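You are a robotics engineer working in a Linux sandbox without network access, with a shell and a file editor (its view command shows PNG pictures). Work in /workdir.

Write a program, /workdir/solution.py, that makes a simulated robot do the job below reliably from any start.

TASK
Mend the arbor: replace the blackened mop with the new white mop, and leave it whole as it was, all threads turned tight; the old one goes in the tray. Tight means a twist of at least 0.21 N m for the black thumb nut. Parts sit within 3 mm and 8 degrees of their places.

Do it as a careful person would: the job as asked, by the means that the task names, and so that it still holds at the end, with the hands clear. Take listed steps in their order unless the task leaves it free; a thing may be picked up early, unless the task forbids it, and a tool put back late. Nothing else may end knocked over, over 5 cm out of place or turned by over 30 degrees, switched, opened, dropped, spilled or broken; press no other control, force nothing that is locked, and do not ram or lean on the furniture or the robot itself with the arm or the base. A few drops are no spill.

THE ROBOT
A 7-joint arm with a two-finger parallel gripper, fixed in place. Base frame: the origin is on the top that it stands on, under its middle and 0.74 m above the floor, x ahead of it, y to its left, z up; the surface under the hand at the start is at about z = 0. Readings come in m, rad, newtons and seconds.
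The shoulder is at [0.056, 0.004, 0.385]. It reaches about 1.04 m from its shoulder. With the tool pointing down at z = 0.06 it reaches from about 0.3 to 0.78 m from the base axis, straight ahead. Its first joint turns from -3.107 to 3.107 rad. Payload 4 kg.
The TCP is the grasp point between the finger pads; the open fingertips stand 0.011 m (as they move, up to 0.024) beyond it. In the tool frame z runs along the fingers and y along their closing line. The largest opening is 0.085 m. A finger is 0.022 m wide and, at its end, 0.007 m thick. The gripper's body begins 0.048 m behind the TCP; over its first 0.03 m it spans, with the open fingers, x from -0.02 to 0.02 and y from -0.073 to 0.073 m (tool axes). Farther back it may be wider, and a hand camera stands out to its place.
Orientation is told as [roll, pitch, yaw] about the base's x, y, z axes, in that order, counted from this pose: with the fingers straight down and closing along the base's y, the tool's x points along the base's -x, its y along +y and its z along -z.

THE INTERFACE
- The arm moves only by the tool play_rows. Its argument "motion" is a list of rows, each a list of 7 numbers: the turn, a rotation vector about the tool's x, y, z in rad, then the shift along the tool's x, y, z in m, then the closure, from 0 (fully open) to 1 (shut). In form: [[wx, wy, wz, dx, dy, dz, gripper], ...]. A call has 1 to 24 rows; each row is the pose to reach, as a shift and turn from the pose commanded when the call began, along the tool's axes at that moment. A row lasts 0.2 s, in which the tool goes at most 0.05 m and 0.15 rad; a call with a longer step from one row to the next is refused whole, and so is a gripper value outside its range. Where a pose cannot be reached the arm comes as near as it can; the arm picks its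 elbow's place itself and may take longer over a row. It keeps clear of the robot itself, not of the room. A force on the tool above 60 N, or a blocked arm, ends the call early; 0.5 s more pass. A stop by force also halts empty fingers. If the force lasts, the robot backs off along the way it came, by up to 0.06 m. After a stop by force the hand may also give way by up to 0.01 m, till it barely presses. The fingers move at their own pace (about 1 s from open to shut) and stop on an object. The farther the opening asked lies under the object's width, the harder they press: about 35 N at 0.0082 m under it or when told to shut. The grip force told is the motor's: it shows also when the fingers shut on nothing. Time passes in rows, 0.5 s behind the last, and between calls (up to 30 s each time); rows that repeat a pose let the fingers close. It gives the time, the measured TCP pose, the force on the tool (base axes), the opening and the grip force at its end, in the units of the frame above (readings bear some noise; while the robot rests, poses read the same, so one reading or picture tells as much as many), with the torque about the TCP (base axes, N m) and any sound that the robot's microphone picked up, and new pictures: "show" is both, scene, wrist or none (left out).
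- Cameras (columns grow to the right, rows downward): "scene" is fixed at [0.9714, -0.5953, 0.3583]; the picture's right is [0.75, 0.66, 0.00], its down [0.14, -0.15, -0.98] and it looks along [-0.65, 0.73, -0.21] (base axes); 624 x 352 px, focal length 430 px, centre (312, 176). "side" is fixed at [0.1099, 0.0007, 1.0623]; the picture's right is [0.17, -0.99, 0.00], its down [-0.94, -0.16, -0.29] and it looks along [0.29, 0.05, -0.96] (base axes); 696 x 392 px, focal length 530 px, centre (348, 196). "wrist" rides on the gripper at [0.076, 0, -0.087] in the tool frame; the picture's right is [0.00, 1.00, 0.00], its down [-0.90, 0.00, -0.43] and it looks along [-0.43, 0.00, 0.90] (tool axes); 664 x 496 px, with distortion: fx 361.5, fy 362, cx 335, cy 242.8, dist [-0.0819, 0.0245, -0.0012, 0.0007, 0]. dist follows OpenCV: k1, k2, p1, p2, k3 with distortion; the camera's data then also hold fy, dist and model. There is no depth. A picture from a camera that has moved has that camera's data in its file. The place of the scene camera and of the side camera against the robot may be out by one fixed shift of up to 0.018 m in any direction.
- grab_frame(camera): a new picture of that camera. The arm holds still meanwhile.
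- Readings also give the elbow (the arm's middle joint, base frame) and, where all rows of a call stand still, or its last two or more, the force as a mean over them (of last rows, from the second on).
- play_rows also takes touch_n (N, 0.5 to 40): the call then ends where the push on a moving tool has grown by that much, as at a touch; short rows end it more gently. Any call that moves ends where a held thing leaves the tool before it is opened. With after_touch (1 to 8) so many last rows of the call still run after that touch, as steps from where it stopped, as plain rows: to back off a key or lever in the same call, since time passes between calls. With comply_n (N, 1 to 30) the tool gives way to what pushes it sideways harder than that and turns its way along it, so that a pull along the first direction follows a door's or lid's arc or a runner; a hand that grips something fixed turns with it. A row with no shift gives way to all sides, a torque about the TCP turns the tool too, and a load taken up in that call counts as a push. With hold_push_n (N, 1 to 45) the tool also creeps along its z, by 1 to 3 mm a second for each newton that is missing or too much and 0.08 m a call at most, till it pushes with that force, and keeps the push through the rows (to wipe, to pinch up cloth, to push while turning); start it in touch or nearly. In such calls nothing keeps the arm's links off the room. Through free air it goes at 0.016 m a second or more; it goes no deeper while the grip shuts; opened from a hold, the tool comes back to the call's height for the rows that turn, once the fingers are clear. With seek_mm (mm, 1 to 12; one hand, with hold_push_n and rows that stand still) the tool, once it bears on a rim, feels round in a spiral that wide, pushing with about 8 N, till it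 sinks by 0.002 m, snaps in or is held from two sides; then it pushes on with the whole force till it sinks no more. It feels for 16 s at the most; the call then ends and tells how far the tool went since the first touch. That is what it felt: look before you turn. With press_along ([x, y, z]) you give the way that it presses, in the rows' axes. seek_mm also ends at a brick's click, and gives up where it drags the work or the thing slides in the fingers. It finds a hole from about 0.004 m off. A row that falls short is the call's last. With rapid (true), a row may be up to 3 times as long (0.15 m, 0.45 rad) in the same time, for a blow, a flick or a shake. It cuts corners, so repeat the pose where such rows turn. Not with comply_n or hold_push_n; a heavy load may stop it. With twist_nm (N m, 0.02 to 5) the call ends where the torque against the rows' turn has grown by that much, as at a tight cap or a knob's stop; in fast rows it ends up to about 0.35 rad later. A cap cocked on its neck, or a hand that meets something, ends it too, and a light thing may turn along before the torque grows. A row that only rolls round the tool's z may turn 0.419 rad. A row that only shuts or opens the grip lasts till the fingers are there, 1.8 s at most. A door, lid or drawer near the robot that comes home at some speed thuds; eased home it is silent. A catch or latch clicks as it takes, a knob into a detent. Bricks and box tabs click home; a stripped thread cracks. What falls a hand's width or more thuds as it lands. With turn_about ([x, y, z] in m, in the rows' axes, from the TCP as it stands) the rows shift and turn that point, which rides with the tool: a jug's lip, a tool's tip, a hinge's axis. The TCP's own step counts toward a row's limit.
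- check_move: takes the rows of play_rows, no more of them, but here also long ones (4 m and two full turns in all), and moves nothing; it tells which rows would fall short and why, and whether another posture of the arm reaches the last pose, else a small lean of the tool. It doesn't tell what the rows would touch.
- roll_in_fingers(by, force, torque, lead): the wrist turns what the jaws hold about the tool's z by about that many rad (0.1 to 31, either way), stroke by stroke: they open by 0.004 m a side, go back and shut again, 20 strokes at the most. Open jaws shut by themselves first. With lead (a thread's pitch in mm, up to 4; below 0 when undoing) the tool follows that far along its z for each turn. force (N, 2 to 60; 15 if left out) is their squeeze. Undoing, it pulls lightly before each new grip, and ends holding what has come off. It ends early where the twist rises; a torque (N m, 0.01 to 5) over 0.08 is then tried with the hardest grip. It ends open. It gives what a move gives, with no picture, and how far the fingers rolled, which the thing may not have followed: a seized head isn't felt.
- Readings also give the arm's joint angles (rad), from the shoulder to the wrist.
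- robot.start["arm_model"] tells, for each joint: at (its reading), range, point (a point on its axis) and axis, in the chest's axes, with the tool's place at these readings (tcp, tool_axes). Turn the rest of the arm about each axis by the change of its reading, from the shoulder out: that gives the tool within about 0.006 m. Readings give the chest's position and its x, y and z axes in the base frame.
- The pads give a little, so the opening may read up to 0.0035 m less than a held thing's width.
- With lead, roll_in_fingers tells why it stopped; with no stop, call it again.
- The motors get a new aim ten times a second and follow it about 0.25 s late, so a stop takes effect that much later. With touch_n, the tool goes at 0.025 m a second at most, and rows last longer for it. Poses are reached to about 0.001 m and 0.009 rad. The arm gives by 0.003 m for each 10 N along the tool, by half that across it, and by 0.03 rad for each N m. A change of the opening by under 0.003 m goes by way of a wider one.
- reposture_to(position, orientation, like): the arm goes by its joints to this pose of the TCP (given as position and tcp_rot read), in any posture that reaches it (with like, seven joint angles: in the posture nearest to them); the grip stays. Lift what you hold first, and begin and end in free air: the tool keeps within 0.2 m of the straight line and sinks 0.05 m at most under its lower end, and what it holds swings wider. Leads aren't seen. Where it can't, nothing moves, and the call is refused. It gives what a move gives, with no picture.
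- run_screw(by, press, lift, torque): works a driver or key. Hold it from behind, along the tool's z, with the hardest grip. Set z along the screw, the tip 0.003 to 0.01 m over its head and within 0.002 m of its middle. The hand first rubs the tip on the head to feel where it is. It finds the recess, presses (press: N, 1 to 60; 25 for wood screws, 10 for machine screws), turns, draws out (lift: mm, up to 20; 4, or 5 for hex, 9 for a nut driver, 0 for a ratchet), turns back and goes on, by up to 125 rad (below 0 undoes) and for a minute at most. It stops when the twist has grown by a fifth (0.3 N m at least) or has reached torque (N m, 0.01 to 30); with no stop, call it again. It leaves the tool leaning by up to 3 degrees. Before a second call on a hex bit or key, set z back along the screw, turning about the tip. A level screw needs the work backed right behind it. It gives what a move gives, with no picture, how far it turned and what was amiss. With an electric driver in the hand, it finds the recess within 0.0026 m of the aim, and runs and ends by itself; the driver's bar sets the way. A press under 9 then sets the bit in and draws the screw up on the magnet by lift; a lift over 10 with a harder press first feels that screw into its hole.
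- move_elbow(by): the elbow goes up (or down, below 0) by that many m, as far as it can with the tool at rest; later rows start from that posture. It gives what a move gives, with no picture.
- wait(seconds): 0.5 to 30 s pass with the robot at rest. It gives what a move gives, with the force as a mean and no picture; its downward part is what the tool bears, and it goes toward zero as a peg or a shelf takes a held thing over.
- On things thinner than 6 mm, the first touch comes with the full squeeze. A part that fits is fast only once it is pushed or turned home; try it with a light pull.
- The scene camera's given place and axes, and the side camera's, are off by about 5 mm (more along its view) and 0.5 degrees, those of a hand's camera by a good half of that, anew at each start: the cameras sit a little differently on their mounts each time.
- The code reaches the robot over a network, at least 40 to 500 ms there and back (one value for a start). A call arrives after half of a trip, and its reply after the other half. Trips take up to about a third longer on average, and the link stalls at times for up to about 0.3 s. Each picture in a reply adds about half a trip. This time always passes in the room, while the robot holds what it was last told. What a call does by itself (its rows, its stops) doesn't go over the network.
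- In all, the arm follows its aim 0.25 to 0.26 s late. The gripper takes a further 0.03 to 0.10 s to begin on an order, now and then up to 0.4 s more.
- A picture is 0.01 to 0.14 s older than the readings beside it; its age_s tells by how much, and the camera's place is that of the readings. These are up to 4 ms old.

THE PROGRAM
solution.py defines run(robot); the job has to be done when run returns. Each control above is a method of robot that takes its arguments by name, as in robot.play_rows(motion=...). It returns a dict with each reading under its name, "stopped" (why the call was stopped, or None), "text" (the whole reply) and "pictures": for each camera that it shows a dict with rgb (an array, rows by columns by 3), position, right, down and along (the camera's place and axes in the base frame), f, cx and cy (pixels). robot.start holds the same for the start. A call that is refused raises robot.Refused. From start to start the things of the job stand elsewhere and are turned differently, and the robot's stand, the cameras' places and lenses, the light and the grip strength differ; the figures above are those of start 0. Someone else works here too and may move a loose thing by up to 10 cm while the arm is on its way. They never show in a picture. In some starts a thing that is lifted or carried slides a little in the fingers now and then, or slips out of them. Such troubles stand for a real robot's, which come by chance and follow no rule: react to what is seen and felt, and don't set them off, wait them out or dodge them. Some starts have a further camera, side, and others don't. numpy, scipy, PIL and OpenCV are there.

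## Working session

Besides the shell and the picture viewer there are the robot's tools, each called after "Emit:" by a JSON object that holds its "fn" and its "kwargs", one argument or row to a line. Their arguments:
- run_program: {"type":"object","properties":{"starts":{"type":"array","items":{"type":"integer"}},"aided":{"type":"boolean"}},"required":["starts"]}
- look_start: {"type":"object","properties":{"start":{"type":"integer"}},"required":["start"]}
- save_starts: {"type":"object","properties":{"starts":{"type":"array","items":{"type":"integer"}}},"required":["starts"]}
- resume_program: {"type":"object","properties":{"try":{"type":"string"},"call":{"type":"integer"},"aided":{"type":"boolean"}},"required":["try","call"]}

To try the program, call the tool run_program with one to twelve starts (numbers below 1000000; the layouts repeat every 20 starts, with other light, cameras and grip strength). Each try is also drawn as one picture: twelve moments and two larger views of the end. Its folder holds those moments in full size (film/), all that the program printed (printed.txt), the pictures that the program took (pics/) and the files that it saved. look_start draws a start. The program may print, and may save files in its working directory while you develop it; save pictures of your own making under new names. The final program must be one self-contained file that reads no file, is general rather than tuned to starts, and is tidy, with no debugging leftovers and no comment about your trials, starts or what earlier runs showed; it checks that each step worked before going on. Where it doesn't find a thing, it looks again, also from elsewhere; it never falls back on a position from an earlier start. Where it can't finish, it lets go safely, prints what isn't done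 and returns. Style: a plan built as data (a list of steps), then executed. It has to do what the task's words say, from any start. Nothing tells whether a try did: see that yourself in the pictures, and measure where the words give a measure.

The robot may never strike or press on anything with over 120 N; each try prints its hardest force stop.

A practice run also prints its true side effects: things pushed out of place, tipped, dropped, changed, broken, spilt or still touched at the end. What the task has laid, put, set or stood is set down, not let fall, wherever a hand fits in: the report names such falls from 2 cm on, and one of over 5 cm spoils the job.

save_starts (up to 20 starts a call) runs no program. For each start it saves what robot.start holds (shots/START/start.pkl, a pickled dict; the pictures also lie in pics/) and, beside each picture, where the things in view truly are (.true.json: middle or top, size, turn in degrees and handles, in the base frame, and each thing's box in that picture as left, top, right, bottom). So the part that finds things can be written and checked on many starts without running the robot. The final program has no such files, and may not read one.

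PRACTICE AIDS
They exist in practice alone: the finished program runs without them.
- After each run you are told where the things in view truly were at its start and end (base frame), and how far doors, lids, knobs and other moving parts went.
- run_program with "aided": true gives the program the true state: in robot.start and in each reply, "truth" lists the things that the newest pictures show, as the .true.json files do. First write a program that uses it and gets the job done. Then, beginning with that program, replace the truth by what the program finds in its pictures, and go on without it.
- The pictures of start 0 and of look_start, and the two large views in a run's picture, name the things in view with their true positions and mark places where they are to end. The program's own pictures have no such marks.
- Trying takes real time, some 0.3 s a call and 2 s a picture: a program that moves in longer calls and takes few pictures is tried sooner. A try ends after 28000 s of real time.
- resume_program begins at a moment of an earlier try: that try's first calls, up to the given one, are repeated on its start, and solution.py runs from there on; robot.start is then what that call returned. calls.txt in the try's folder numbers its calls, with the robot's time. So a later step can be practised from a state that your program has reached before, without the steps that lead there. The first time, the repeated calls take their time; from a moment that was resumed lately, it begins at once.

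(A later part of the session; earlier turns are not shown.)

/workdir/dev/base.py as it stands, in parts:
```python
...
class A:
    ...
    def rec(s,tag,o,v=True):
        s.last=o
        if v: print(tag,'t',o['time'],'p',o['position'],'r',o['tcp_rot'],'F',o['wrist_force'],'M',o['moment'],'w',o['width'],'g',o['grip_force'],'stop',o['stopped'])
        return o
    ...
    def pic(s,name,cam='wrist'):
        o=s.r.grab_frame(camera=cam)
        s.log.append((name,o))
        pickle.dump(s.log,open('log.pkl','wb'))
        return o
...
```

View /workdir/pics/m.png

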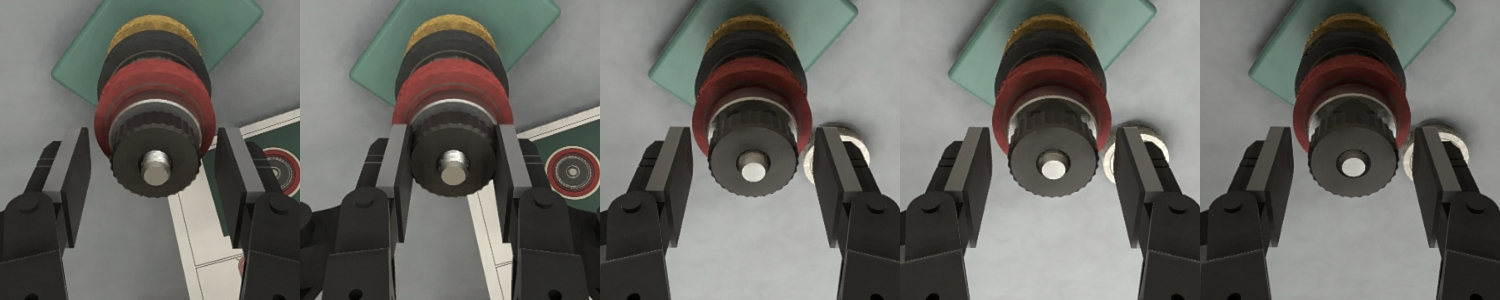

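```bash
cd /workdir; tail -3 runs/003_start0/calls.txt; cat dev/base.py > solution.py; cat >> solution.py <<'EOF'
def run(robot):
    a=A(robot)
    a.rec('w',robot.wait(seconds=0.5))
    for k in range(9):
        o=a.rec('roll',robot.roll_in_fingers(by=-6.28,force=30,torque=1.0,lead=-1.5))
        print(o['text'].split('\n')[12:]); print([ (t['name'],t['centre'],t['yaw'],t['tilt']) for t in a.pic('roll')['truth'] if t['name'] in('black thumb nut','arbor block')])
        if o['grip_force']>3: break
EOF
```

```text
58 127.3 s grab_frame
59 168.9 s roll_in_fingers
60 168.9 s grab_frame
```

Emit:
{"fn": "resume_program", "kwargs": {
  "try": "003_start0",
  "call": 60,
  "aided": true
}}

```text
start 0: the program ran to its end; ended at 542 s after 19 calls; force stops 0; side effects: none; picture: runs/004_start0/film.png
truly, at the start (base frame, m): arbor block middle [0.392, 0.18, 0.083], turned 30.0 degrees; steel flange middle [0.392, 0.18, 0.05], turned 30.0 degrees; yellow sisal mop middle [0.392, 0.18, 0.062], turned 30.0 degrees; brass spacer middle [0.392, 0.18, 0.078], turned 30.0 degrees; white mop middle [0.421, 0.053, 0.008], turned 167.0 degrees; brass spacer middle [0.392, 0.18, 0.112], turned 30.0 degrees; red felt mop middle [0.392, 0.18, 0.128], turned 30.0 degrees; steel flange middle [0.392, 0.18, 0.14], turned 30.0 degrees; black thumb nut middle [0.392, 0.18, 0.152], turned 30.0 degrees; blackened mop middle [0.392, 0.18, 0.095], turned 30.0 degrees; scrap top [0.608, 0.025, 0.004], turned -44.0 degrees
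truly, at the end (base frame, m): arbor block middle [0.392, 0.179, 0.083], turned 31.0 degrees; steel flange middle [0.392, 0.179, 0.05], turned 31.0 degrees; yellow sisal mop middle [0.392, 0.179, 0.062], turned 31.0 degrees; brass spacer middle [0.392, 0.179, 0.078], turned 31.0 degrees; white mop middle [0.421, 0.053, 0.008], turned 167.0 degrees; brass spacer middle [0.392, 0.179, 0.112], turned 31.0 degrees; red felt mop middle [0.392, 0.179, 0.128], turned 31.0 degrees; steel flange middle [0.392, 0.179, 0.14], turned 31.0 degrees; black thumb nut middle [0.392, 0.179, 0.161], turned 136.0 degrees; blackened mop middle [0.392, 0.179, 0.095], turned 31.0 degrees; scrap top [0.608, 0.025, 0.004], turned -44.0 degrees; arbor leaflet middle [0.214, 0.374, 0.133], turned 0.0 degrees; tray middle [0.608, 0.025, 0.013], turned -44.0 degrees
, 0.0, 0.01] w 0.045 g 0.0 stop None
['fingers rolled: -6.283', 'strokes: 4']
[('arbor block', [0.392, 0.18, 0.083], 30.0, 0), ('black thumb nut', [0.392, 0.18, 0.158], 24.0, 0)]
roll t 249.9 p [0.3912, 0.1794, 0.1774] r [0.019, 0.0, -1.956] F [0.2, 0.3, -1.1] M [0.02, -0.01, 0.02] w 0.045 g 0.0 stop None
['fingers rolled: -6.283', 'strokes: 4']
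[('arbor block', [0.392, 0.18, 0.083], 30.0, 0), ('black thumb nut', [0.392, 0.18, 0.16], 23.0, 0)]
roll t 292.5 p [0.3914, 0.1801, 0.1792] r [0.025, -0.002, -1.956] F [-0.7, 0.4, 0.2] M [0.01, -0.02, 0.01] w 0.045 g 0.0 stop None
['fingers rolled: -6.283', 'strokes: 4']
[('arbor block', [0.392, 0.18, 0.083], 30.0, 0), ('black thumb nut', [0.392, 0.18, 0.161], 23.0, 0)]
roll t 328.3 p [0.3914, 0.1797, 0.1802] r [0.012, -0.023, -1.304] F [-0.6, 0.1, 0.3] M [0.03, 0.02, 0.01] w 0.045 g 0.0 stop it turns too hard, or the strokes slip, at about 0.60 N m
['fingers rolled: -3.229', 'strokes: 4', 'stopped: it turns too hard, or the strokes slip, at about 0.60 N m']
[('arbor block', [0.392, 0.179, 0.083], 30.0, 0), ('black thumb nut', [0.392, 0.179, 0.161], 135.0, 0)]
roll t 371.9 p [0.3915, 0.18, 0.1815] r [0.021, -0.017, -1.328] F [0.5, 0.2, 0.4] M [0.01, -0.01, 0.02] w 0.047 g 0.1 stop None
['fingers rolled: -6.283', 'strokes: 3']
[('arbor block', [0.392, 0.179, 0.083], 30.0, 0), ('black thumb nut', [0.392, 0.179, 0.161], 136.0, 0)]
roll t 412.8 p [0.3914, 0.1791, 0.1835] r [0.021, -0.019, -1.358] F [-0.2, -1.0, 0.3] M [-0.02, -0.03, -0.01] w 0.047 g 0.1 stop None
['fingers rolled: -6.283', 'strokes: 3']
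[('arbor block', [0.392, 0.179, 0.083], 31.0, 0), ('black thumb nut', [0.392, 0.179, 0.161], 136.0, 0)]
roll t 455.7 p [0.3909, 0.1803, 0.185] r [0.021, -0.011, -1.389] F [-0.7, 0.9, 1.1] M [-0.03, 0.0, 0.03] w 0.047 g 0.1 stop None
['fingers rolled: -6.283', 'strokes: 3']
[('arbor block', [0.392, 0.179, 0.083], 31.0, 0), ('black thumb nut', [0.392, 0.179, 0.161], 136.0, 0)]
roll t 497.3 p [0.3921, 0.1791, 0.1867] r [0.018, -0.007, -1.426] F [-0.1, 0.0, -0.6] M [-0.04, 0.01, 0.0] w 0.0468 g 0.0 stop None
['fingers rolled: -6.283', 'strokes: 3']
[('arbor block', [0.392, 0.179, 0.083], 31.0, 0), ('black thumb nut', [0.392, 0.179, 0.161], 136.0, 0)]
roll t 542.1 p [0.392, 0.1788, 0.1878] r [0.008, -0.005, -1.456] F [-0.1, -0.8, -0.3] M [-0.03, -0.01, 0.0] w 0.0468 g 0.0 stop None
['fingers rolled: -6.283', 'strokes: 3']
[('arbor block', [0.392, 0.179, 0.083], 31.0, 0), ('black thumb nut', [0.392, 0.179, 0.161], 136.0, 0)]
```

```bash
cd /workdir; cut -c1-200 runs/004_start0/printed.txt | head -8; cat runs/004_start0/calls.txt | tail -22; python3 -c "
import pickle,numpy as np,cv2
from PIL import Image
L=pickle.load(open('runs/004_start0/log.pkl','rb'))
ims=[cv2.resize(o['pictures']['wrist']['rgb'][220:380,255:415],None,fx=2.4,fy=2.4,interpolation=cv2.INTER_CUBIC) for n,o in L if 'wrist' in o['pictures']]
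ims.append(ims[-1]*0)
Image.fromarray(np.vstack([np.hstack(ims[:5]),np.hstack(ims[5:10])])).save('pics/m.png')
"
```

```text
w t 166.7 p [0.3913, 0.1796, 0.1756] r [0.014, 0.0, -1.955] F [-0.5, 0.2, 0.3] M [-0.03, 0.0, 0.01] w 0.0455 g 0.1 stop None
roll t 208.1 p [0.3916, 0.18, 0.1764] r [0.014, 0.004, -1.951] F [-0.4, -0.9, 0.0] M [-0.01, 0.0, 0.01] w 0.045 g 0.0 stop None
['fingers rolled: -6.283', 'strokes: 4']
[('arbor block', [0.392, 0.18, 0.083], 30.0, 0), ('black thumb nut', [0.392, 0.18, 0.158], 24.0, 0)]
roll t 249.9 p [0.3912, 0.1794, 0.1774] r [0.019, 0.0, -1.956] F [0.2, 0.3, -1.1] M [0.02, -0.01, 0.02] w 0.045 g 0.0 stop None
['fingers rolled: -6.283', 'strokes: 4']
[('arbor block', [0.392, 0.18, 0.083], 30.0, 0), ('black thumb nut', [0.392, 0.18, 0.16], 23.0, 0)]
roll t 292.5 p [0.3914, 0.1801, 0.1792] r [0.025, -0.002, -1.956] F [-0.7, 0.4, 0.2] M [0.01, -0.02, 0.01] w 0.045 g 0.0 stop None
58 123.8 s grab_frame
59 165.6 s roll_in_fingers
60 165.6 s grab_frame
61 166.7 s wait
62 208.1 s roll_in_fingers
63 208.1 s grab_frame
64 249.9 s roll_in_fingers
65 249.9 s grab_frame
66 292.5 s roll_in_fingers
67 292.5 s grab_frame
68 328.3 s roll_in_fingers
69 328.4 s grab_frame
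70 371.9 s roll_in_fingers
71 371.9 s grab_frame
72 412.8 s roll_in_fingers
73 412.9 s grab_frame
74 455.7 s roll_in_fingers
75 455.8 s grab_frame
76 497.3 s roll_in_fingers
77 497.4 s grab_frame
78 542.1 s roll_in_fingers
79 542.1 s grab_frame
```

View /workdir/pics/m.png

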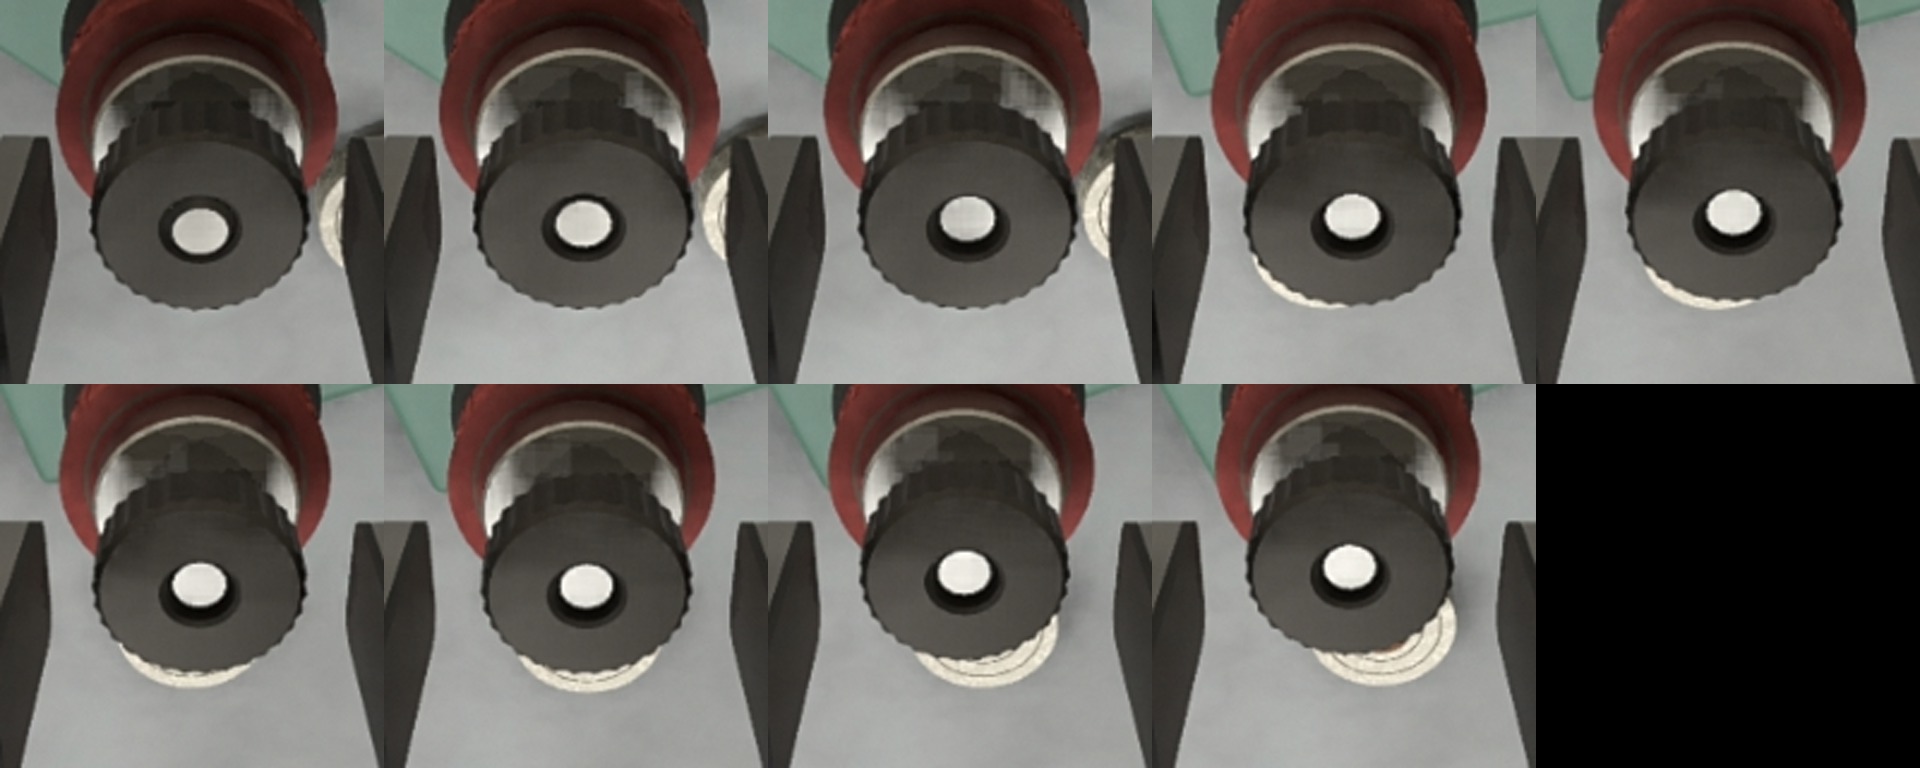

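```bash
cd /workdir; cat > dev/base.py <<'EOF'
import numpy as np, pickle, time
from scipy.spatial.transform import Rotation as Rot
R0=np.diag([-1.,1.,-1.])
def rot(rpy): return Rot.from_euler('xyz',rpy).as_matrix()@R0
def rpy(R): return Rot.from_matrix(R@R0).as_euler('xyz')
def G(w): return float(np.clip((0.0852-w)/0.0855,0,1))
class A:
    def __init__(s,robot,g=0.0):
        s.r=robot; s.last=robot.start; s.g=g; s.log=[]
        if 'position' not in s.last: s.last=robot.wait(seconds=0.5)
        s.sync()
    def sync(s): s.cp=s.p; s.cR=s.R
    @property
    def p(s): return np.array(s.last['position'])
    @property
    def R(s): return rot(s.last['tcp_rot'])
    @property
    def q(s): return np.array(s.last['joint angles'])
    def rec(s,tag,o,v=True):
        s.last=o
        if v: print(tag,'t',o['time'],'p',o['position'],'e',np.round((s.p-s.cp)*1e3,1),'r',o['tcp_rot'],'q7',o['joint angles'][6],'F',o.get('mean force',o['wrist_force']),'M',o['moment'],'w',o['width'],'g',o['grip_force'],'stop',(o['stopped'] or '')[:70],o.get('sound',''))
        return o
    def rows(s,tag,poses,**kw):
        rows=[]
        for p,R in poses:
            rows.append([float(x) for x in list(Rot.from_matrix(s.cR.T@R).as_rotvec())+list(s.cR.T@(p-s.cp))+[s.g]])
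        o=s.r.play_rows(motion=rows,**kw)
        s.last=o
        if o['stopped']:
            d=poses[-1][0]-s.cp; n=np.linalg.norm(d)
            if n>1e-6: s.cp=s.cp+d/n*((s.p-s.cp)@d/n)
            w=Rot.from_matrix(s.cR.T@poses[-1][1]).as_rotvec()
            if np.linalg.norm(w)>0.01: s.cR=s.R
        else: s.cp,s.cR=poses[-1]
        if 'hold_push_n' in kw or 'comply_n' in kw: s.sync()
        return s.rec(tag,o)
    def move(s,p,R=None,g=None,step=0.04,astep=0.12,hold=0,**kw):
        if g is not None: s.g=g
        R=s.cR if R is None else R
        p=np.array(p,float)
        while True:
            d=p-s.cp; w=Rot.from_matrix(s.cR.T@R).as_rotvec()
            n=max(1,int(np.ceil(max(np.linalg.norm(d)/step,np.linalg.norm(w)/astep))))
            poses=[(s.cp+d*k/n,s.cR@Rot.from_rotvec(w*k/n).as_matrix()) for k in range(1,n+1)]
            poses+=[poses[-1]]*hold
            o=s.rows('move',poses[:24],**kw)
            if n<=24 or o['stopped']: return o
    def roll(s,ang,lead=0.0,astep=0.4,**kw):
        n=int(np.ceil(abs(ang)/astep))
        rows=[[0,0,ang*k/n,0,0,lead*ang*k/n/(2*np.pi),s.g] for k in range(1,n+1)]
        y0=s.R
        o=s.r.play_rows(motion=rows,**kw); s.last=o
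        if o['stopped']:
            w=Rot.from_matrix(s.cR.T@s.R).as_rotvec()[2]
            ang=w+2*np.pi*np.round((ang/2-w)/(2*np.pi))
        s.cp=s.cp+s.cR[:,2]*lead*ang/(2*np.pi); s.cR=s.cR@Rot.from_rotvec([0,0,ang]).as_matrix()
        return s.rec('roll%.2f'%ang,o)
    def grip(s,g,**kw):
        s.g=g
        return s.rec('grip',s.r.play_rows(motion=[[0,0,0,0,0,0,g]],**kw))
    def wait(s,t=0.5): return s.rec('wait',s.r.wait(seconds=t))
    def pic(s,name,cam='wrist'):
        o=s.r.grab_frame(camera=cam)
        s.log.append((name,o,{k:v for k,v in s.last.items() if k!='pictures'}))
        pickle.dump(s.log,open('log.pkl','wb'))
        return o
    def tr(s,name,*names):
        print('   ',name,[(t['name'],t['centre'],t['yaw'],t['tilt']) for t in s.pic(name)['truth'] if t['name'] in names])
def truth(o,name):
    return [t for t in o['truth'] if t['name']==name]
EOF
cat dev/base.py > solution.py; cat >> solution.py <<'EOF'
def run(robot):
    a=A(robot)
    c=np.array([0.392,0.18,0])
    R=rot([0,0,0.0])
    a.move(c+[0,0,0.25],R,g=G(0.042))
    a.roll(2.5-a.q[6])
    a.move(c+[0,0,0.172])
    N=('black thumb nut','arbor block')
    a.grip(G(0.02))
    a.roll(-0.1); a.roll(-0.1); a.roll(-0.2)
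    a.roll(-4.6,lead=0.0015)
    for k in range(6):
        a.grip(G(0.042)); a.roll(5.0); a.grip(G(0.02)); a.roll(-5.0,lead=0.0015)
        if k in (0,5): a.tr('turn',*N)
    a.grip(G(0.042)); a.roll(5.0); a.grip(G(0.02))
    for k in range(10):
        a.roll(-0.5,lead=0.0015)
        if k%2==1:
            z=a.cp.copy()
            o=a.move(z+[0,0,0.004],step=0.001,touch_n=4,hold=2)
            a.tr('turn',*N)
            if not o['stopped']: break
            a.move(z)
EOF
```

```text
(no output)
```

Emit:
{"fn": "run_program", "kwargs": {
  "starts": [0],
  "aided": true
}}

```text
start 0: the program ran to its end; ended at 117 s after 56 calls; force stops 0; side effects: ar nut is still touched; picture: runs/005_start0/film.png
truly, at the start (base frame, m): arbor block middle [0.392, 0.18, 0.083], turned 30.0 degrees; steel flange middle [0.392, 0.18, 0.05], turned 30.0 degrees; yellow sisal mop middle [0.392, 0.18, 0.062], turned 30.0 degrees; brass spacer middle [0.392, 0.18, 0.078], turned 30.0 degrees; white mop middle [0.421, 0.053, 0.008], turned 167.0 degrees; brass spacer middle [0.392, 0.18, 0.112], turned 30.0 degrees; red felt mop middle [0.392, 0.18, 0.128], turned 30.0 degrees; steel flange middle [0.392, 0.18, 0.14], turned 30.0 degrees; black thumb nut middle [0.392, 0.18, 0.152], turned 30.0 degrees; blackened mop middle [0.392, 0.18, 0.095], turned 30.0 degrees; scrap top [0.608, 0.025, 0.004], turned -44.0 degrees
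truly, at the end (base frame, m): arbor block middle [0.392, 0.179, 0.083], turned 30.0 degrees; steel flange middle [0.392, 0.179, 0.05], turned 30.0 degrees; yellow sisal mop middle [0.392, 0.179, 0.062], turned 30.0 degrees; brass spacer middle [0.392, 0.179, 0.078], turned 30.0 degrees; white mop middle [0.421, 0.053, 0.008], turned 167.0 degrees; brass spacer middle [0.392, 0.179, 0.112], turned 30.0 degrees; red felt mop middle [0.392, 0.179, 0.128], turned 30.0 degrees; steel flange middle [0.392, 0.179, 0.14], turned 30.0 degrees; black thumb nut middle [0.392, 0.179, 0.164], turned 97.0 degrees; blackened mop middle [0.392, 0.179, 0.095], turned 30.0 degrees; scrap top [0.608, 0.025, 0.004], turned -44.0 degrees; arbor leaflet middle [0.214, 0.374, 0.133], turned 0.0 degrees; tray middle [0.608, 0.025, 0.013], turned -44.0 degrees
 much as was aske 
    turn [('arbor block', [0.392, 0.18, 0.083], 30.0, 0), ('black thumb nut', [0.392, 0.18, 0.161], -74.0, 0)]
move t 104.1 p [0.3927, 0.1797, 0.1813] e [ 0.7 -0.3  0.8] r [0.002, -0.005, 0.218] q7 -2.215 F [1.9, 3.2, -1.0] M [0.0, -0.03, -0.05] w 0.0312 g 33.6 stop  
roll-0.50 t 105.0 p [0.3926, 0.1801, 0.1814] e [0.6 0.1 0.8] r [0.0, 0.0, 0.715] q7 -1.868 F [0.2, 4.7, 0.4] M [0.01, 0.01, 0.02] w 0.0312 g 33.3 stop  
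roll-0.50 t 106.0 p [0.392, 0.1803, 0.1817] e [0.  0.3 1. ] r [0.0, 0.0, 1.218] q7 -1.518 F [0.4, 4.9, 1.2] M [0.02, 0.01, -0.01] w 0.0312 g 33.6 stop  
move t 107.5 p [0.392, 0.1803, 0.1817] e [0.  0.3 0. ] r [0.0, -0.002, 1.222] q7 -1.513 F [-1.4, 2.5, 0.9] M [-0.04, -0.06, -0.03] w 0.0312 g 33.7 stop stopped in row 4: the force on the tool changed by as much as was aske 
    turn [('arbor block', [0.392, 0.18, 0.083], 30.0, 0), ('black thumb nut', [0.392, 0.179, 0.161], -17.0, 0)]
move t 108.3 p [0.392, 0.1803, 0.1817] e [0.  0.3 1. ] r [0.0, -0.004, 1.22] q7 -1.511 F [-1.3, 5.8, -0.6] M [0.0, -0.06, 0.05] w 0.0312 g 34.3 stop  
roll-0.50 t 109.3 p [0.3915, 0.1803, 0.1818] e [-0.5  0.3  0.9] r [-0.002, -0.003, 1.716] q7 -1.117 F [-2.7, 5.1, 3.2] M [0.14, 0.08, -0.02] w 0.0312 g 33.7 stop  
roll-0.50 t 110.3 p [0.3914, 0.1801, 0.1819] e [-0.6  0.1  0.9] r [-0.002, -0.006, 2.213] q7 -0.726 F [-1.1, 3.5, 3.6] M [0.03, 0.07, 0.0] w 0.0312 g 33.8 stop  
move t 111.7 p [0.3914, 0.1801, 0.1819] e [-0.6  0.1  0. ] r [-0.002, -0.005, 2.217] q7 -0.723 F [-0.8, 2.1, 1.5] M [0.0, 0.0, -0.03] w 0.0312 g 33.3 stop stopped in row 4: the force on the tool changed by as much as was aske 
    turn [('arbor block', [0.392, 0.179, 0.083], 30.0, 0), ('black thumb nut', [0.392, 0.179, 0.161], 40.0, 0)]
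move t 112.5 p [0.3914, 0.1801, 0.1819] e [-0.6  0.1  0.9] r [-0.002, -0.005, 2.217] q7 -0.721 F [-2.5, 6.2, 2.6] M [0.09, 0.13, 0.01] w 0.0312 g 33.5 stop  
roll-0.50 t 113.5 p [0.3911, 0.1794, 0.1818] e [-0.9 -0.6  0.7] r [-0.002, -0.005, 2.712] q7 -0.325 F [-2.5, 4.1, 3.9] M [0.04, 0.0, 0.0] w 0.0312 g 33.2 stop  
roll-0.50 t 114.5 p [0.3912, 0.1791, 0.1818] e [-0.8 -0.9  0.6] r [-0.002, -0.007, -3.072] q7 0.07 F [-3.5, 2.2, 3.1] M [0.01, 0.02, 0.0] w 0.0312 g 33.5 stop  
move t 116.5 p [0.3914, 0.1791, 0.1847] e [-0.6 -0.9 -0.5] r [-0.002, -0.007, -3.075] q7 0.063 F [-2.07, 1.22, -0.21] M [0.01, 0.09, 0.02] w 0.0312 g 33.0 stop  
    turn [('arbor block', [0.392, 0.179, 0.083], 30.0, 0), ('black thumb nut', [0.392, 0.179, 0.164], 97.0, 0)]
```

```bash
cd /workdir; cat $(ls -d runs/*|tail -1)/printed.txt | cut -c1-230
```

```text
move t 2.3 p [0.395, 0.1786, 0.252] e [ 3.  -1.4  2. ] r [-0.001, -0.002, 0.0] q7 -2.494 F [-0.4, -0.5, 0.6] M [-0.01, 0.03, 0.01] w 0.0429 g 0.0 stop  
roll4.99 t 3.8 p [0.3925, 0.1783, 0.2502] e [ 0.5 -1.7  0.2] r [-0.002, 0.0, -0.789] q7 -3.061 F [-0.3, 0.0, -0.1] M [-0.02, 0.01, 0.01] w 0.0429 g 0.1 stop  
move t 4.8 p [0.3923, 0.1775, 0.1728] e [ 0.3 -2.5  0.8] r [0.002, 0.0, -0.785] q7 -3.06 F [0.4, 0.7, 0.4] M [-0.01, -0.04, 0.0] w 0.0429 g 0.0 stop  
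grip t 5.9 p [0.3931, 0.1782, 0.173] e [ 1.1 -1.8  1. ] r [0.005, 0.0, -0.784] q7 -3.06 F [1.55, 1.35, -0.11] M [0.02, -0.06, 0.01] w 0.0301 g 33.7 stop  
roll-0.10 t 6.7 p [0.3933, 0.1783, 0.173] e [ 1.3 -1.7  1. ] r [0.005, 0.0, -0.695] q7 -2.983 F [1.3, -0.1, -0.3] M [0.06, 0.05, -0.06] w 0.0301 g 33.6 stop  
roll-0.10 t 7.5 p [0.3934, 0.1785, 0.1731] e [ 1.4 -1.5  1.1] r [0.003, -0.002, -0.587] q7 -2.889 F [4.4, -0.7, 0.2] M [0.18, -0.18, -0.07] w 0.0301 g 34.0 stop  
roll-0.20 t 8.2 p [0.3938, 0.1787, 0.1733] e [ 1.8 -1.3  1.3] r [0.004, -0.003, -0.393] q7 -2.717 F [2.8, 0.6, 1.7] M [0.14, -0.14, -0.02] w 0.0301 g 34.0 stop  
roll-4.60 t 12.9 p [0.3909, 0.1779, 0.1743] e [-1.1 -2.1  1.2] r [0.0, -0.005, -2.074] q7 1.258 F [-3.0, -1.7, 2.0] M [-0.14, 0.08, -0.01] w 0.0301 g 34.0 stop  
grip t 14.5 p [0.3909, 0.1779, 0.1743] e [-1.1 -2.1  1.2] r [0.0, -0.005, -2.074] q7 1.26 F [0.0, -0.13, 0.23] M [0.02, 0.01, -0.02] w 0.0424 g 0.1 stop  
roll5.00 t 20.3 p [0.3926, 0.178, 0.174] e [ 0.6 -2.   0.9] r [0.002, -0.002, -0.785] q7 -3.061 F [0.3, -0.3, 0.6] M [0.02, 0.02, -0.03] w 0.0424 g 0.1 stop  
grip t 21.5 p [0.3931, 0.1782, 0.1738] e [ 1.1 -1.8  0.7] r [0.003, 0.0, -0.785] q7 -3.061 F [1.27, 0.99, 0.2] M [0.03, -0.02, -0.02] w 0.0312 g 33.5 stop  
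roll-5.00 t 26.5 p [0.391, 0.1782, 0.175] e [-1.  -1.8  0.7] r [0.002, -0.004, -2.067] q7 1.23 F [-1.6, -2.4, 2.0] M [-0.05, 0.05, -0.04] w 0.0312 g 33.8 stop  
    turn [('arbor block', [0.392, 0.18, 0.083], 30.0, 0), ('black thumb nut', [0.392, 0.18, 0.154], -117.0, 0)]
grip t 27.6 p [0.3917, 0.1791, 0.1746] e [-0.3 -0.9  0.3] r [0.002, -0.003, -2.075] q7 1.223 F [0.06, -0.59, 0.45] M [0.0, -0.03, 0.0] w 0.0422 g 0.1 stop  
roll5.00 t 33.2 p [0.3918, 0.1779, 0.174] e [-0.2 -2.1 -0.3] r [0.004, 0.0, -0.785] q7 -3.06 F [0.3, 0.4, 0.5] M [0.01, 0.02, 0.03] w 0.0422 g 0.0 stop  
grip t 34.4 p [0.3926, 0.1784, 0.1742] e [ 0.6 -1.6 -0.1] r [0.007, 0.002, -0.784] q7 -3.058 F [1.2, 1.03, 0.0] M [0.05, -0.07, 0.01] w 0.0302 g 32.4 stop  
roll-5.00 t 39.5 p [0.3911, 0.1785, 0.1754] e [-0.9 -1.5 -0.1] r [0.001, -0.004, -2.065] q7 1.223 F [-2.4, -0.7, 0.0] M [-0.02, 0.06, 0.01] w 0.0302 g 31.7 stop  
grip t 40.9 p [0.3912, 0.1786, 0.1753] e [-0.8 -1.4 -0.2] r [0.002, -0.004, -2.068] q7 1.222 F [-0.25, -0.11, 0.17] M [0.02, 0.0, 0.01] w 0.0424 g 0.0 stop  
roll5.00 t 46.7 p [0.3923, 0.1779, 0.1749] e [ 0.3 -2.1 -0.6] r [0.0, 0.0, -0.784] q7 -3.06 F [0.7, 0.3, 0.0] M [0.0, 0.03, -0.02] w 0.0424 g 0.1 stop  
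grip t 47.9 p [0.3931, 0.1785, 0.1752] e [ 1.1 -1.5 -0.3] r [0.002, 0.0, -0.784] q7 -3.06 F [1.47, 1.12, -0.1] M [0.05, -0.03, 0.0] w 0.0311 g 33.6 stop  
roll-5.00 t 53.0 p [0.3909, 0.1784, 0.1763] e [-1.1 -1.6 -0.4] r [0.003, -0.002, -2.072] q7 1.213 F [-1.9, -1.8, 1.0] M [-0.03, 0.17, -0.03] w 0.0311 g 33.3 stop  
grip t 54.0 p [0.3916, 0.179, 0.1774] e [-0.4 -1.   0.7] r [0.003, -0.002, -2.072] q7 1.211 F [-0.48, -0.47, -0.47] M [0.0, -0.01, 0.01] w 0.042 g 0.1 stop  
roll5.00 t 59.6 p [0.3921, 0.1782, 0.1759] e [ 0.1 -1.8 -0.8] r [-0.002, 0.0, -0.785] q7 -3.063 F [-0.2, -0.1, 0.6] M [0.03, 0.02, 0.02] w 0.042 g 0.0 stop  
grip t 60.8 p [0.3925, 0.1783, 0.1758] e [ 0.5 -1.7 -0.9] r [0.007, 0.001, -0.786] q7 -3.06 F [1.66, 1.33, 0.06] M [0.02, -0.05, -0.01] w 0.0303 g 33.0 stop  
roll-5.00 t 65.8 p [0.3908, 0.1783, 0.177] e [-1.2 -1.7 -0.9] r [0.0, 0.0, -2.065] q7 1.218 F [-2.8, 0.0, 0.2] M [-0.09, 0.07, -0.03] w 0.0303 g 32.2 stop  
grip t 66.8 p [0.3926, 0.1782, 0.1781] e [ 0.6 -1.8  0.2] r [0.0, 0.0, -2.073] q7 1.21 F [-0.98, 0.06, -0.65] M [-0.03, -0.02, 0.02] w 0.0423 g 0.1 stop  
roll5.00 t 72.5 p [0.3921, 0.1783, 0.1788] e [ 0.1 -1.7  0.9] r [0.0, 0.002, -0.793] q7 -3.065 F [0.0, -1.0, -0.4] M [0.0, -0.01, -0.03] w 0.0423 g 0.1 stop  
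grip t 73.7 p [0.3926, 0.1787, 0.179] e [ 0.6 -1.3  1.1] r [0.002, 0.003, -0.785] q7 -3.06 F [1.43, 1.48, 0.09] M [0.05, -0.02, 0.0] w 0.0314 g 33.3 stop  
roll-5.00 t 78.7 p [0.3912, 0.1788, 0.1801] e [-0.8 -1.2  1. ] r [0.0, -0.005, -2.07] q7 1.18 F [-3.2, -1.5, 1.5] M [-0.03, -0.02, -0.01] w 0.0314 g 33.6 stop  
grip t 79.7 p [0.3931, 0.1786, 0.1798] e [ 1.1 -1.4  0.7] r [0.003, 0.002, -2.07] q7 1.19 F [-0.9, -0.62, 0.35] M [0.0, 0.0, -0.01] w 0.042 g 0.0 stop  
roll5.00 t 85.2 p [0.3931, 0.1778, 0.1789] e [ 1.1 -2.2 -0.2] r [0.0, -0.002, -0.789] q7 -3.063 F [0.4, -0.3, 0.5] M [0.03, -0.02, 0.02] w 0.042 g 0.0 stop  
grip t 86.3 p [0.3936, 0.1779, 0.1789] e [ 1.6 -2.1 -0.2] r [0.002, -0.001, -0.787] q7 -3.061 F [1.29, 0.95, 0.25] M [0.01, -0.02, 0.04] w 0.0305 g 33.7 stop  
roll-5.00 t 91.3 p [0.3906, 0.1772, 0.1799] e [-1.4 -2.8 -0.4] r [0.0, -0.007, -2.063] q7 1.182 F [-4.4, -4.2, 0.6] M [-0.1, 0.1, -0.04] w 0.0305 g 32.1 stop  
    turn [('arbor block', [0.392, 0.18, 0.083], 30.0, 0), ('black thumb nut', [0.392, 0.18, 0.16], -132.0, 0)]
grip t 93.3 p [0.3906, 0.1774, 0.1799] e [-1.4 -2.6 -0.4] r [0.0, -0.007, -2.063] q7 1.183 F [-0.12, -0.06, 0.09] M [0.03, -0.02, -0.01] w 0.0424 g 0.1 stop  
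roll5.00 t 98.5 p [0.3917, 0.1783, 0.1811] e [-0.3 -1.7  0.8] r [0.002, -0.002, -0.791] q7 -3.063 F [0.1, 0.2, 0.4] M [0.02, 0.01, -0.02] w 0.0424 g 0.0 stop  
grip t 99.6 p [0.3925, 0.1788, 0.1811] e [ 0.5 -1.2  0.8] r [0.003, 0.0, -0.789] q7 -3.063 F [1.36, 1.15, 0.25] M [0.04, -0.03, -0.01] w 0.0312 g 33.6 stop  
roll-0.50 t 100.7 p [0.3928, 0.1793, 0.1812] e [ 0.8 -0.7  0.8] r [0.003, -0.002, -0.285] q7 -2.623 F [1.6, 1.8, 3.6] M [-0.02, 0.06, -0.01] w 0.0312 g 33.5 stop  
roll-0.50 t 101.8 p [0.3928, 0.1796, 0.1813] e [ 0.8 -0.4  0.8] r [0.003, -0.004, 0.218] q7 -2.213 F [0.7, 3.9, 4.5] M [-0.02, 0.01, -0.03] w 0.0312 g 33.6 stop  
move t 103.2 p [0.3928, 0.1797, 0.1813] e [ 0.8 -0.3  0. ] r [0.002, -0.004, 0.215] q7 -2.218 F [-0.5, 0.1, 0.0] M [-0.06, -0.07, 0.03] w 0.0312 g 33.9 stop stopped in row 5: the force on the tool changed by as much as was aske 
    turn [('arbor block', [0.392, 0.18, 0.083], 30.0, 0), ('black thumb nut', [0.392, 0.18, 0.161], -74.0, 0)]
move t 104.1 p [0.3927, 0.1797, 0.1813] e [ 0.7 -0.3  0.8] r [0.002, -0.005, 0.218] q7 -2.215 F [1.9, 3.2, -1.0] M [0.0, -0.03, -0.05] w 0.0312 g 33.6 stop  
roll-0.50 t 105.0 p [0.3926, 0.1801, 0.1814] e [0.6 0.1 0.8] r [0.0, 0.0, 0.715] q7 -1.868 F [0.2, 4.7, 0.4] M [0.01, 0.01, 0.02] w 0.0312 g 33.3 stop  
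roll-0.50 t 106.0 p [0.392, 0.1803, 0.1817] e [0.  0.3 1. ] r [0.0, 0.0, 1.218] q7 -1.518 F [0.4, 4.9, 1.2] M [0.02, 0.01, -0.01] w 0.0312 g 33.6 stop  
move t 107.5 p [0.392, 0.1803, 0.1817] e [0.  0.3 0. ] r [0.0, -0.002, 1.222] q7 -1.513 F [-1.4, 2.5, 0.9] M [-0.04, -0.06, -0.03] w 0.0312 g 33.7 stop stopped in row 4: the force on the tool changed by as much as was aske 
    turn [('arbor block', [0.392, 0.18, 0.083], 30.0, 0), ('black thumb nut', [0.392, 0.179, 0.161], -17.0, 0)]
move t 108.3 p [0.392, 0.1803, 0.1817] e [0.  0.3 1. ] r [0.0, -0.004, 1.22] q7 -1.511 F [-1.3, 5.8, -0.6] M [0.0, -0.06, 0.05] w 0.0312 g 34.3 stop  
roll-0.50 t 109.3 p [0.3915, 0.1803, 0.1818] e [-0.5  0.3  0.9] r [-0.002, -0.003, 1.716] q7 -1.117 F [-2.7, 5.1, 3.2] M [0.14, 0.08, -0.02] w 0.0312 g 33.7 stop  
roll-0.50 t 110.3 p [0.3914, 0.1801, 0.1819] e [-0.6  0.1  0.9] r [-0.002, -0.006, 2.213] q7 -0.726 F [-1.1, 3.5, 3.6] M [0.03, 0.07, 0.0] w 0.0312 g 33.8 stop  
move t 111.7 p [0.3914, 0.1801, 0.1819] e [-0.6  0.1  0. ] r [-0.002, -0.005, 2.217] q7 -0.723 F [-0.8, 2.1, 1.5] M [0.0, 0.0, -0.03] w 0.0312 g 33.3 stop stopped in row 4: the force on the tool changed by as much as was aske 
    turn [('arbor block', [0.392, 0.179, 0.083], 30.0, 0), ('black thumb nut', [0.392, 0.179, 0.161], 40.0, 0)]
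move t 112.5 p [0.3914, 0.1801, 0.1819] e [-0.6  0.1  0.9] r [-0.002, -0.005, 2.217] q7 -0.721 F [-2.5, 6.2, 2.6] M [0.09, 0.13, 0.01] w 0.0312 g 33.5 stop  
roll-0.50 t 113.5 p [0.3911, 0.1794, 0.1818] e [-0.9 -0.6  0.7] r [-0.002, -0.005, 2.712] q7 -0.325 F [-2.5, 4.1, 3.9] M [0.04, 0.0, 0.0] w 0.0312 g 33.2 stop  
roll-0.50 t 114.5 p [0.3912, 0.1791, 0.1818] e [-0.8 -0.9  0.6] r [-0.002, -0.007, -3.072] q7 0.07 F [-3.5, 2.2, 3.1] M [0.01, 0.02, 0.0] w 0.0312 g 33.5 stop  
move t 116.5 p [0.3914, 0.1791, 0.1847] e [-0.6 -0.9 -0.5] r [-0.002, -0.007, -3.075] q7 0.063 F [-2.07, 1.22, -0.21] M [0.01, 0.09, 0.02] w 0.0312 g 33.0 stop  
    turn [('arbor block', [0.392, 0.179, 0.083], 30.0, 0), ('black thumb nut', [0.392, 0.179, 0.164], 97.0, 0)]
```

```bash
cd /workdir
python3 - <<'EOF'
s=open('/workdir/dev/base.py').read()
s=s.replace("""    def roll(s,""","""    def go(s,p,yaw=None,lean=None,g=None,step=0.045,hold=0,**kw):
        if g is not None: s.g=g
        yaw=s.yaw if yaw is None else yaw; lean=s.lean if lean is None else lean
        a=np.r_[s.cp,s.yaw,s.lean]; b=np.r_[p,yaw,lean]
        n=max(1,int(np.ceil(max(np.linalg.norm((b-a)[:3])/step,np.linalg.norm((b-a)[3:])/0.14))))
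        L=[a+(b-a)*k/n for k in range(1,n+1)]+[b]*hold
        for i in range(0,len(L),21):
            cR=s.cR
            o=s.rows('go',[(x[:3],rot([0,x[4],x[3]])) for x in L[i:i+21]],**kw)
            if o['stopped']: break
        s.yaw,s.lean=yaw,lean
        return o
    def roll(s,""")
s=s.replace("        s.sync()\n    def sync","        s.sync(); s.yaw=s.last['tcp_rot'][2]; s.lean=s.last['tcp_rot'][1]\n    def sync")
s=s.replace("        return s.rec('roll%.2f'%ang,o)","        s.yaw-=ang\n        return s.rec('roll%.2f'%ang,o)")
s=s.replace("""print(tag,'t',o['time'],'p',o['position'],'e',np.round((s.p-s.cp)*1e3,1),'r',o['tcp_rot'],'q7',o['joint angles'][6],'F',o.get('mean force',o['wrist_force']),'M',o['moment'],'w',o['width'],'g',o['grip_force'],'stop',(o['stopped'] or '')[:70],o.get('sound',''))""","""print(tag,o['time'],o['position'],'e',np.round((s.p-s.cp)*1e3,1),'q7 %.1f'%o['joint angles'][6],'ez %.2f'%o['elbow'][2],'F',o.get('mean force',o['wrist_force']),'Mz',o['moment'][2],'w',o['width'],(o['stopped'] or '')[:60],[l for l in o['text'].split(chr(10)) if 'sound' in l or 'hear' in l] or '')""")
open('/workdir/dev/base.py','w').write(s)
EOF
cat dev/base.py > solution.py; cat >> solution.py <<'EOF'
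def run(robot):
    a=A(robot,g=G(0.02))
    a.yaw%=2*np.pi
    c=np.array([0.392,0.1795,0])
    Z=lambda z: np.array([0,0,z])
    P={'black thumb nut':(0.031,0.145,0.014,0.171,np.array([0.54,0.20,0])),
       'steel flange':(0.036,0.135,0.010,0.1595,np.array([0.52,0.12,0])),
       'red felt mop':(0.050,0.121,0.014,0.144,np.array([0.60,0.14,0])),
       'brass spacer':(0.022,0.103,0.018,0.130,np.array([0.50,0.27,0]))}
    Y=np.pi
    for n,(d,z0,h,zg,spot) in P.items():
        print('==',n)
        if n!='black thumb nut':
            a.go(c+Z(0.21),Y,0,g=G(d+0.02)); a.pic('stack '+n)
            a.go(c+Z(zg)); a.pic('at '+n); a.grip(1.0); a.pic('held '+n)
        off=zg-z0
        a.go(c+Z(0.166+0.012+off),step=0.012); a.pic('above '+n)
        a.go(spot+Z(0.166+0.012+off),Y,0); a.pic('carry '+n)
        a.go(spot+Z(off+0.006)); a.go(spot+Z(off-0.006),touch_n=3)
        a.grip(G(d+0.02)); a.pic('put '+n)
        a.go(spot+Z(0.07)); a.tr('look '+n,n)
        a.go(spot+Z(0.21))
        if n=='black thumb nut':
            o=a.rec('elbow',robot.move_elbow(by=0.3)); print(o['elbow'],o['joint angles'])
    print('== black')
    L=np.radians(35); Y2=np.pi*1.25
    def tcp(p,yaw): return p+Z(0.0163)+0.003*np.array([np.cos(yaw),np.sin(yaw),0])
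    a.go(c+Z(0.21),Y,0,g=0); a.pic('stack black')
    Y2=np.pi*1.4
    a.go(tcp(c+Z(0.19),Y2),Y2,L); a.pic('stack black lean'); print(a.last['joint angles'],a.last['elbow'])
    a.go(tcp(c+Z(0.125),Y2),g=G(0.072)); a.go(tcp(c+Z(0.095),Y2),touch_n=4); a.pic('at black'); a.pic('s','scene')
    a.grip(1.0); a.pic('held black')
    a.go(tcp(c+Z(0.186),Y2),step=0.012); a.tr('above black','blackened mop')
    t=np.array([0.608,0.025,0])
    a.go(tcp(t+Z(0.186),Y),Y); a.pic('carry black')
    a.go(tcp(t+Z(0.02),Y)); a.go(tcp(t+Z(0.005),Y),touch_n=3); a.grip(G(0.066)); a.pic('put black')
    a.go(tcp(t+Z(0.2),Y)); a.tr('look black','blackened mop')
    w=np.array([0.421,0.053,0]); Y3=np.pi*1.5
    a.go(tcp(w+Z(0.2),Y3),Y3,g=G(0.075)); a.pic('white high'); print(a.last['joint angles'],a.last['elbow'])
    a.go(tcp(w+Z(0.05),Y3)); a.pic('white low')
    a.go(tcp(w+Z(0.008),Y3),step=0.02); a.pic('at white'); a.grip(1.0); a.pic('held white')
    a.go(tcp(w+Z(0.186),Y3)); a.tr('carry white','white mop')
    a.go(tcp(c+Z(0.182),Y2),Y2); a.tr('above white','white mop','arbor block')
EOF
```

```text
(no output)
```

Emit:
{"fn": "resume_program", "kwargs": {
  "try": "005_start0",
  "call": 56,
  "aided": true
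}}

```text
start 0: the program ran to its end; ended at 204 s after 95 calls; force stops 0; side effects: none; picture: runs/006_start0/film.png
truly, at the start (base frame, m): arbor block middle [0.392, 0.18, 0.083], turned 30.0 degrees; steel flange middle [0.392, 0.18, 0.05], turned 30.0 degrees; yellow sisal mop middle [0.392, 0.18, 0.062], turned 30.0 degrees; brass spacer middle [0.392, 0.18, 0.078], turned 30.0 degrees; white mop middle [0.421, 0.053, 0.008], turned 167.0 degrees; brass spacer middle [0.392, 0.18, 0.112], turned 30.0 degrees; red felt mop middle [0.392, 0.18, 0.128], turned 30.0 degrees; steel flange middle [0.392, 0.18, 0.14], turned 30.0 degrees; black thumb nut middle [0.392, 0.18, 0.152], turned 30.0 degrees; blackened mop middle [0.392, 0.18, 0.095], turned 30.0 degrees; scrap top [0.608, 0.025, 0.004], turned -44.0 degrees
truly, at the end (base frame, m): arbor block middle [0.392, 0.179, 0.083], turned 30.0 degrees; steel flange middle [0.392, 0.179, 0.05], turned 30.0 degrees; yellow sisal mop middle [0.392, 0.179, 0.062], turned 30.0 degrees; brass spacer middle [0.392, 0.179, 0.078], turned 30.0 degrees; white mop middle [0.421, 0.053, 0.008], turned 167.0 degrees; brass spacer middle [0.502, 0.273, 0.009], turned 35.0 degrees; red felt mop middle [0.6, 0.14, 0.007], turned 31.0 degrees; steel flange middle [0.522, 0.12, 0.005], turned 33.0 degrees; black thumb nut middle [0.543, 0.198, 0.007], turned 93.0 degrees; blackened mop middle [0.607, 0.022, 0.012], turned -45.0 degrees; scrap top [0.609, 0.014, 0.004], turned -44.0 degrees; arbor leaflet middle [0.214, 0.374, 0.133], turned 0.0 degrees; tray middle [0.609, 0.014, 0.013], turned -44.0 degrees
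acer', [0.502, 0.273, 0.009], 35.0, 0)]
go 171.8 [0.5, 0.2684, 0.2088] e [ 0.  -1.6 -1.2] q7 -0.0 ez 0.67 F [0.6, -0.5, 0.7] Mz 0.0 w 0.0419  
== black
go 173.3 [0.3941, 0.1779, 0.2057] e [ 2.1 -1.6 -4.3] q7 0.2 ez 0.74 F [-0.3, -0.2, -0.3] Mz 0.0 w 0.0852  
go 177.2 [0.3923, 0.1754, 0.203] e [ 1.2 -1.2 -3.3] q7 2.7 ez 0.75 F [-0.1, 0.1, -0.1] Mz -0.03 w 0.0852  
[-2.923, -0.492, -2.773, 2.389, -1.447, 0.775, 2.684] [0.2515, 0.0607, 0.7532]
go 178.4 [0.3933, 0.1766, 0.1393] e [ 2.2 -0.  -2. ] q7 3.0 ez 0.69 F [-0.1, -0.1, 0.4] Mz 0.05 w 0.0722  
go 180.1 [0.3928, 0.1753, 0.1103] e [ 1.7 -1.3 -1. ] q7 3.1 ez 0.64 F [-0.8, 0.3, -0.2] Mz 0.01 w 0.0722  
grip 182.1 [0.3912, 0.1759, 0.1109] e [ 0.1 -0.7 -0.4] q7 3.1 ez 0.64 F [-2.67, 0.42, 2.36] Mz 0.01 w 0.0543  
go 184.4 [0.3913, 0.1757, 0.1998] e [ 0.2 -0.9 -2.5] q7 2.7 ez 0.72 F [0.3, 0.7, -1.2] Mz -0.02 w 0.0543  
    above black [('blackened mop', [0.392, 0.179, 0.184], 28.0, 2)]
go 186.9 [0.6068, 0.0246, 0.2013] e [ 1.8 -0.4 -1. ] q7 1.7 ez 0.69 F [-0.7, -1.2, 0.4] Mz 0.01 w 0.0543  
go 188.4 [0.6032, 0.0212, 0.0374] e [-1.8 -3.8  1.1] q7 2.0 ez 0.51 F [-0.2, 0.3, 0.1] Mz 0.03 w 0.0543  
go 189.7 [0.6043, 0.0218, 0.0283] e [-0.7 -3.2  0. ] q7 2.0 ez 0.50 F [-0.1, -0.4, 1.7] Mz 0.04 w 0.0543 stopped in row 1: the force on the tool changed by as much a 
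grip 190.7 [0.6042, 0.0218, 0.0281] e [-0.8 -3.2 -0.2] q7 2.0 ez 0.50 F [-0.11, 0.05, 0.54] Mz 0.0 w 0.0666  
go 193.1 [0.6041, 0.0224, 0.2145] e [-0.9 -2.6 -1.8] q7 1.7 ez 0.70 F [0.6, 0.5, -0.4] Mz 0.01 w 0.0666  
    look black [('blackened mop', [0.607, 0.022, 0.012], -45.0, 0)]
go 197.0 [0.4225, 0.0497, 0.2134] e [ 1.5 -0.3 -2.9] q7 2.9 ez 0.69 F [-0.3, -1.0, 0.3] Mz 0.02 w 0.0753  
[-2.944, -0.738, -2.258, 2.033, -1.054, 1.365, 2.883] [0.3388, 0.0696, 0.6897]
go 198.3 [0.4245, 0.053, 0.1091] e [ 3.5  3.  42.8] q7 3.1 ez 0.63 F [0.4, 0.7, 0.4] Mz -0.05 w 0.0753  
go 199.4 [0.4264, 0.0521, 0.0967] e [ 5.4  2.1 72.4] q7 3.1 ez 0.61 F [0.2, 0.8, 0.0] Mz 0.03 w 0.0753  
grip 201.1 [0.4258, 0.053, 0.0967] e [ 4.8  3.  72.4] q7 3.1 ez 0.61 F [-0.02, -0.14, 0.15] Mz -0.04 w 0.0  
go 202.6 [0.4284, 0.0544, 0.2766] e [ 7.4  4.4 74.3] q7 2.7 ez 0.73 F [-0.5, -0.1, -0.4] Mz 0.0 w 0.0  
    carry white [('white mop', [0.421, 0.053, 0.008], 167.0, 0)]
go 204.0 [0.3975, 0.1764, 0.2679] e [ 6.4 -0.2 69.6] q7 2.3 ez 0.76 F [-0.2, 0.1, 0.6] Mz 0.02 w 0.0  
    above white [('arbor block', [0.392, 0.179, 0.083], 30.0, 0), ('white mop', [0.421, 0.053, 0.008], 167.0, 0)]
```

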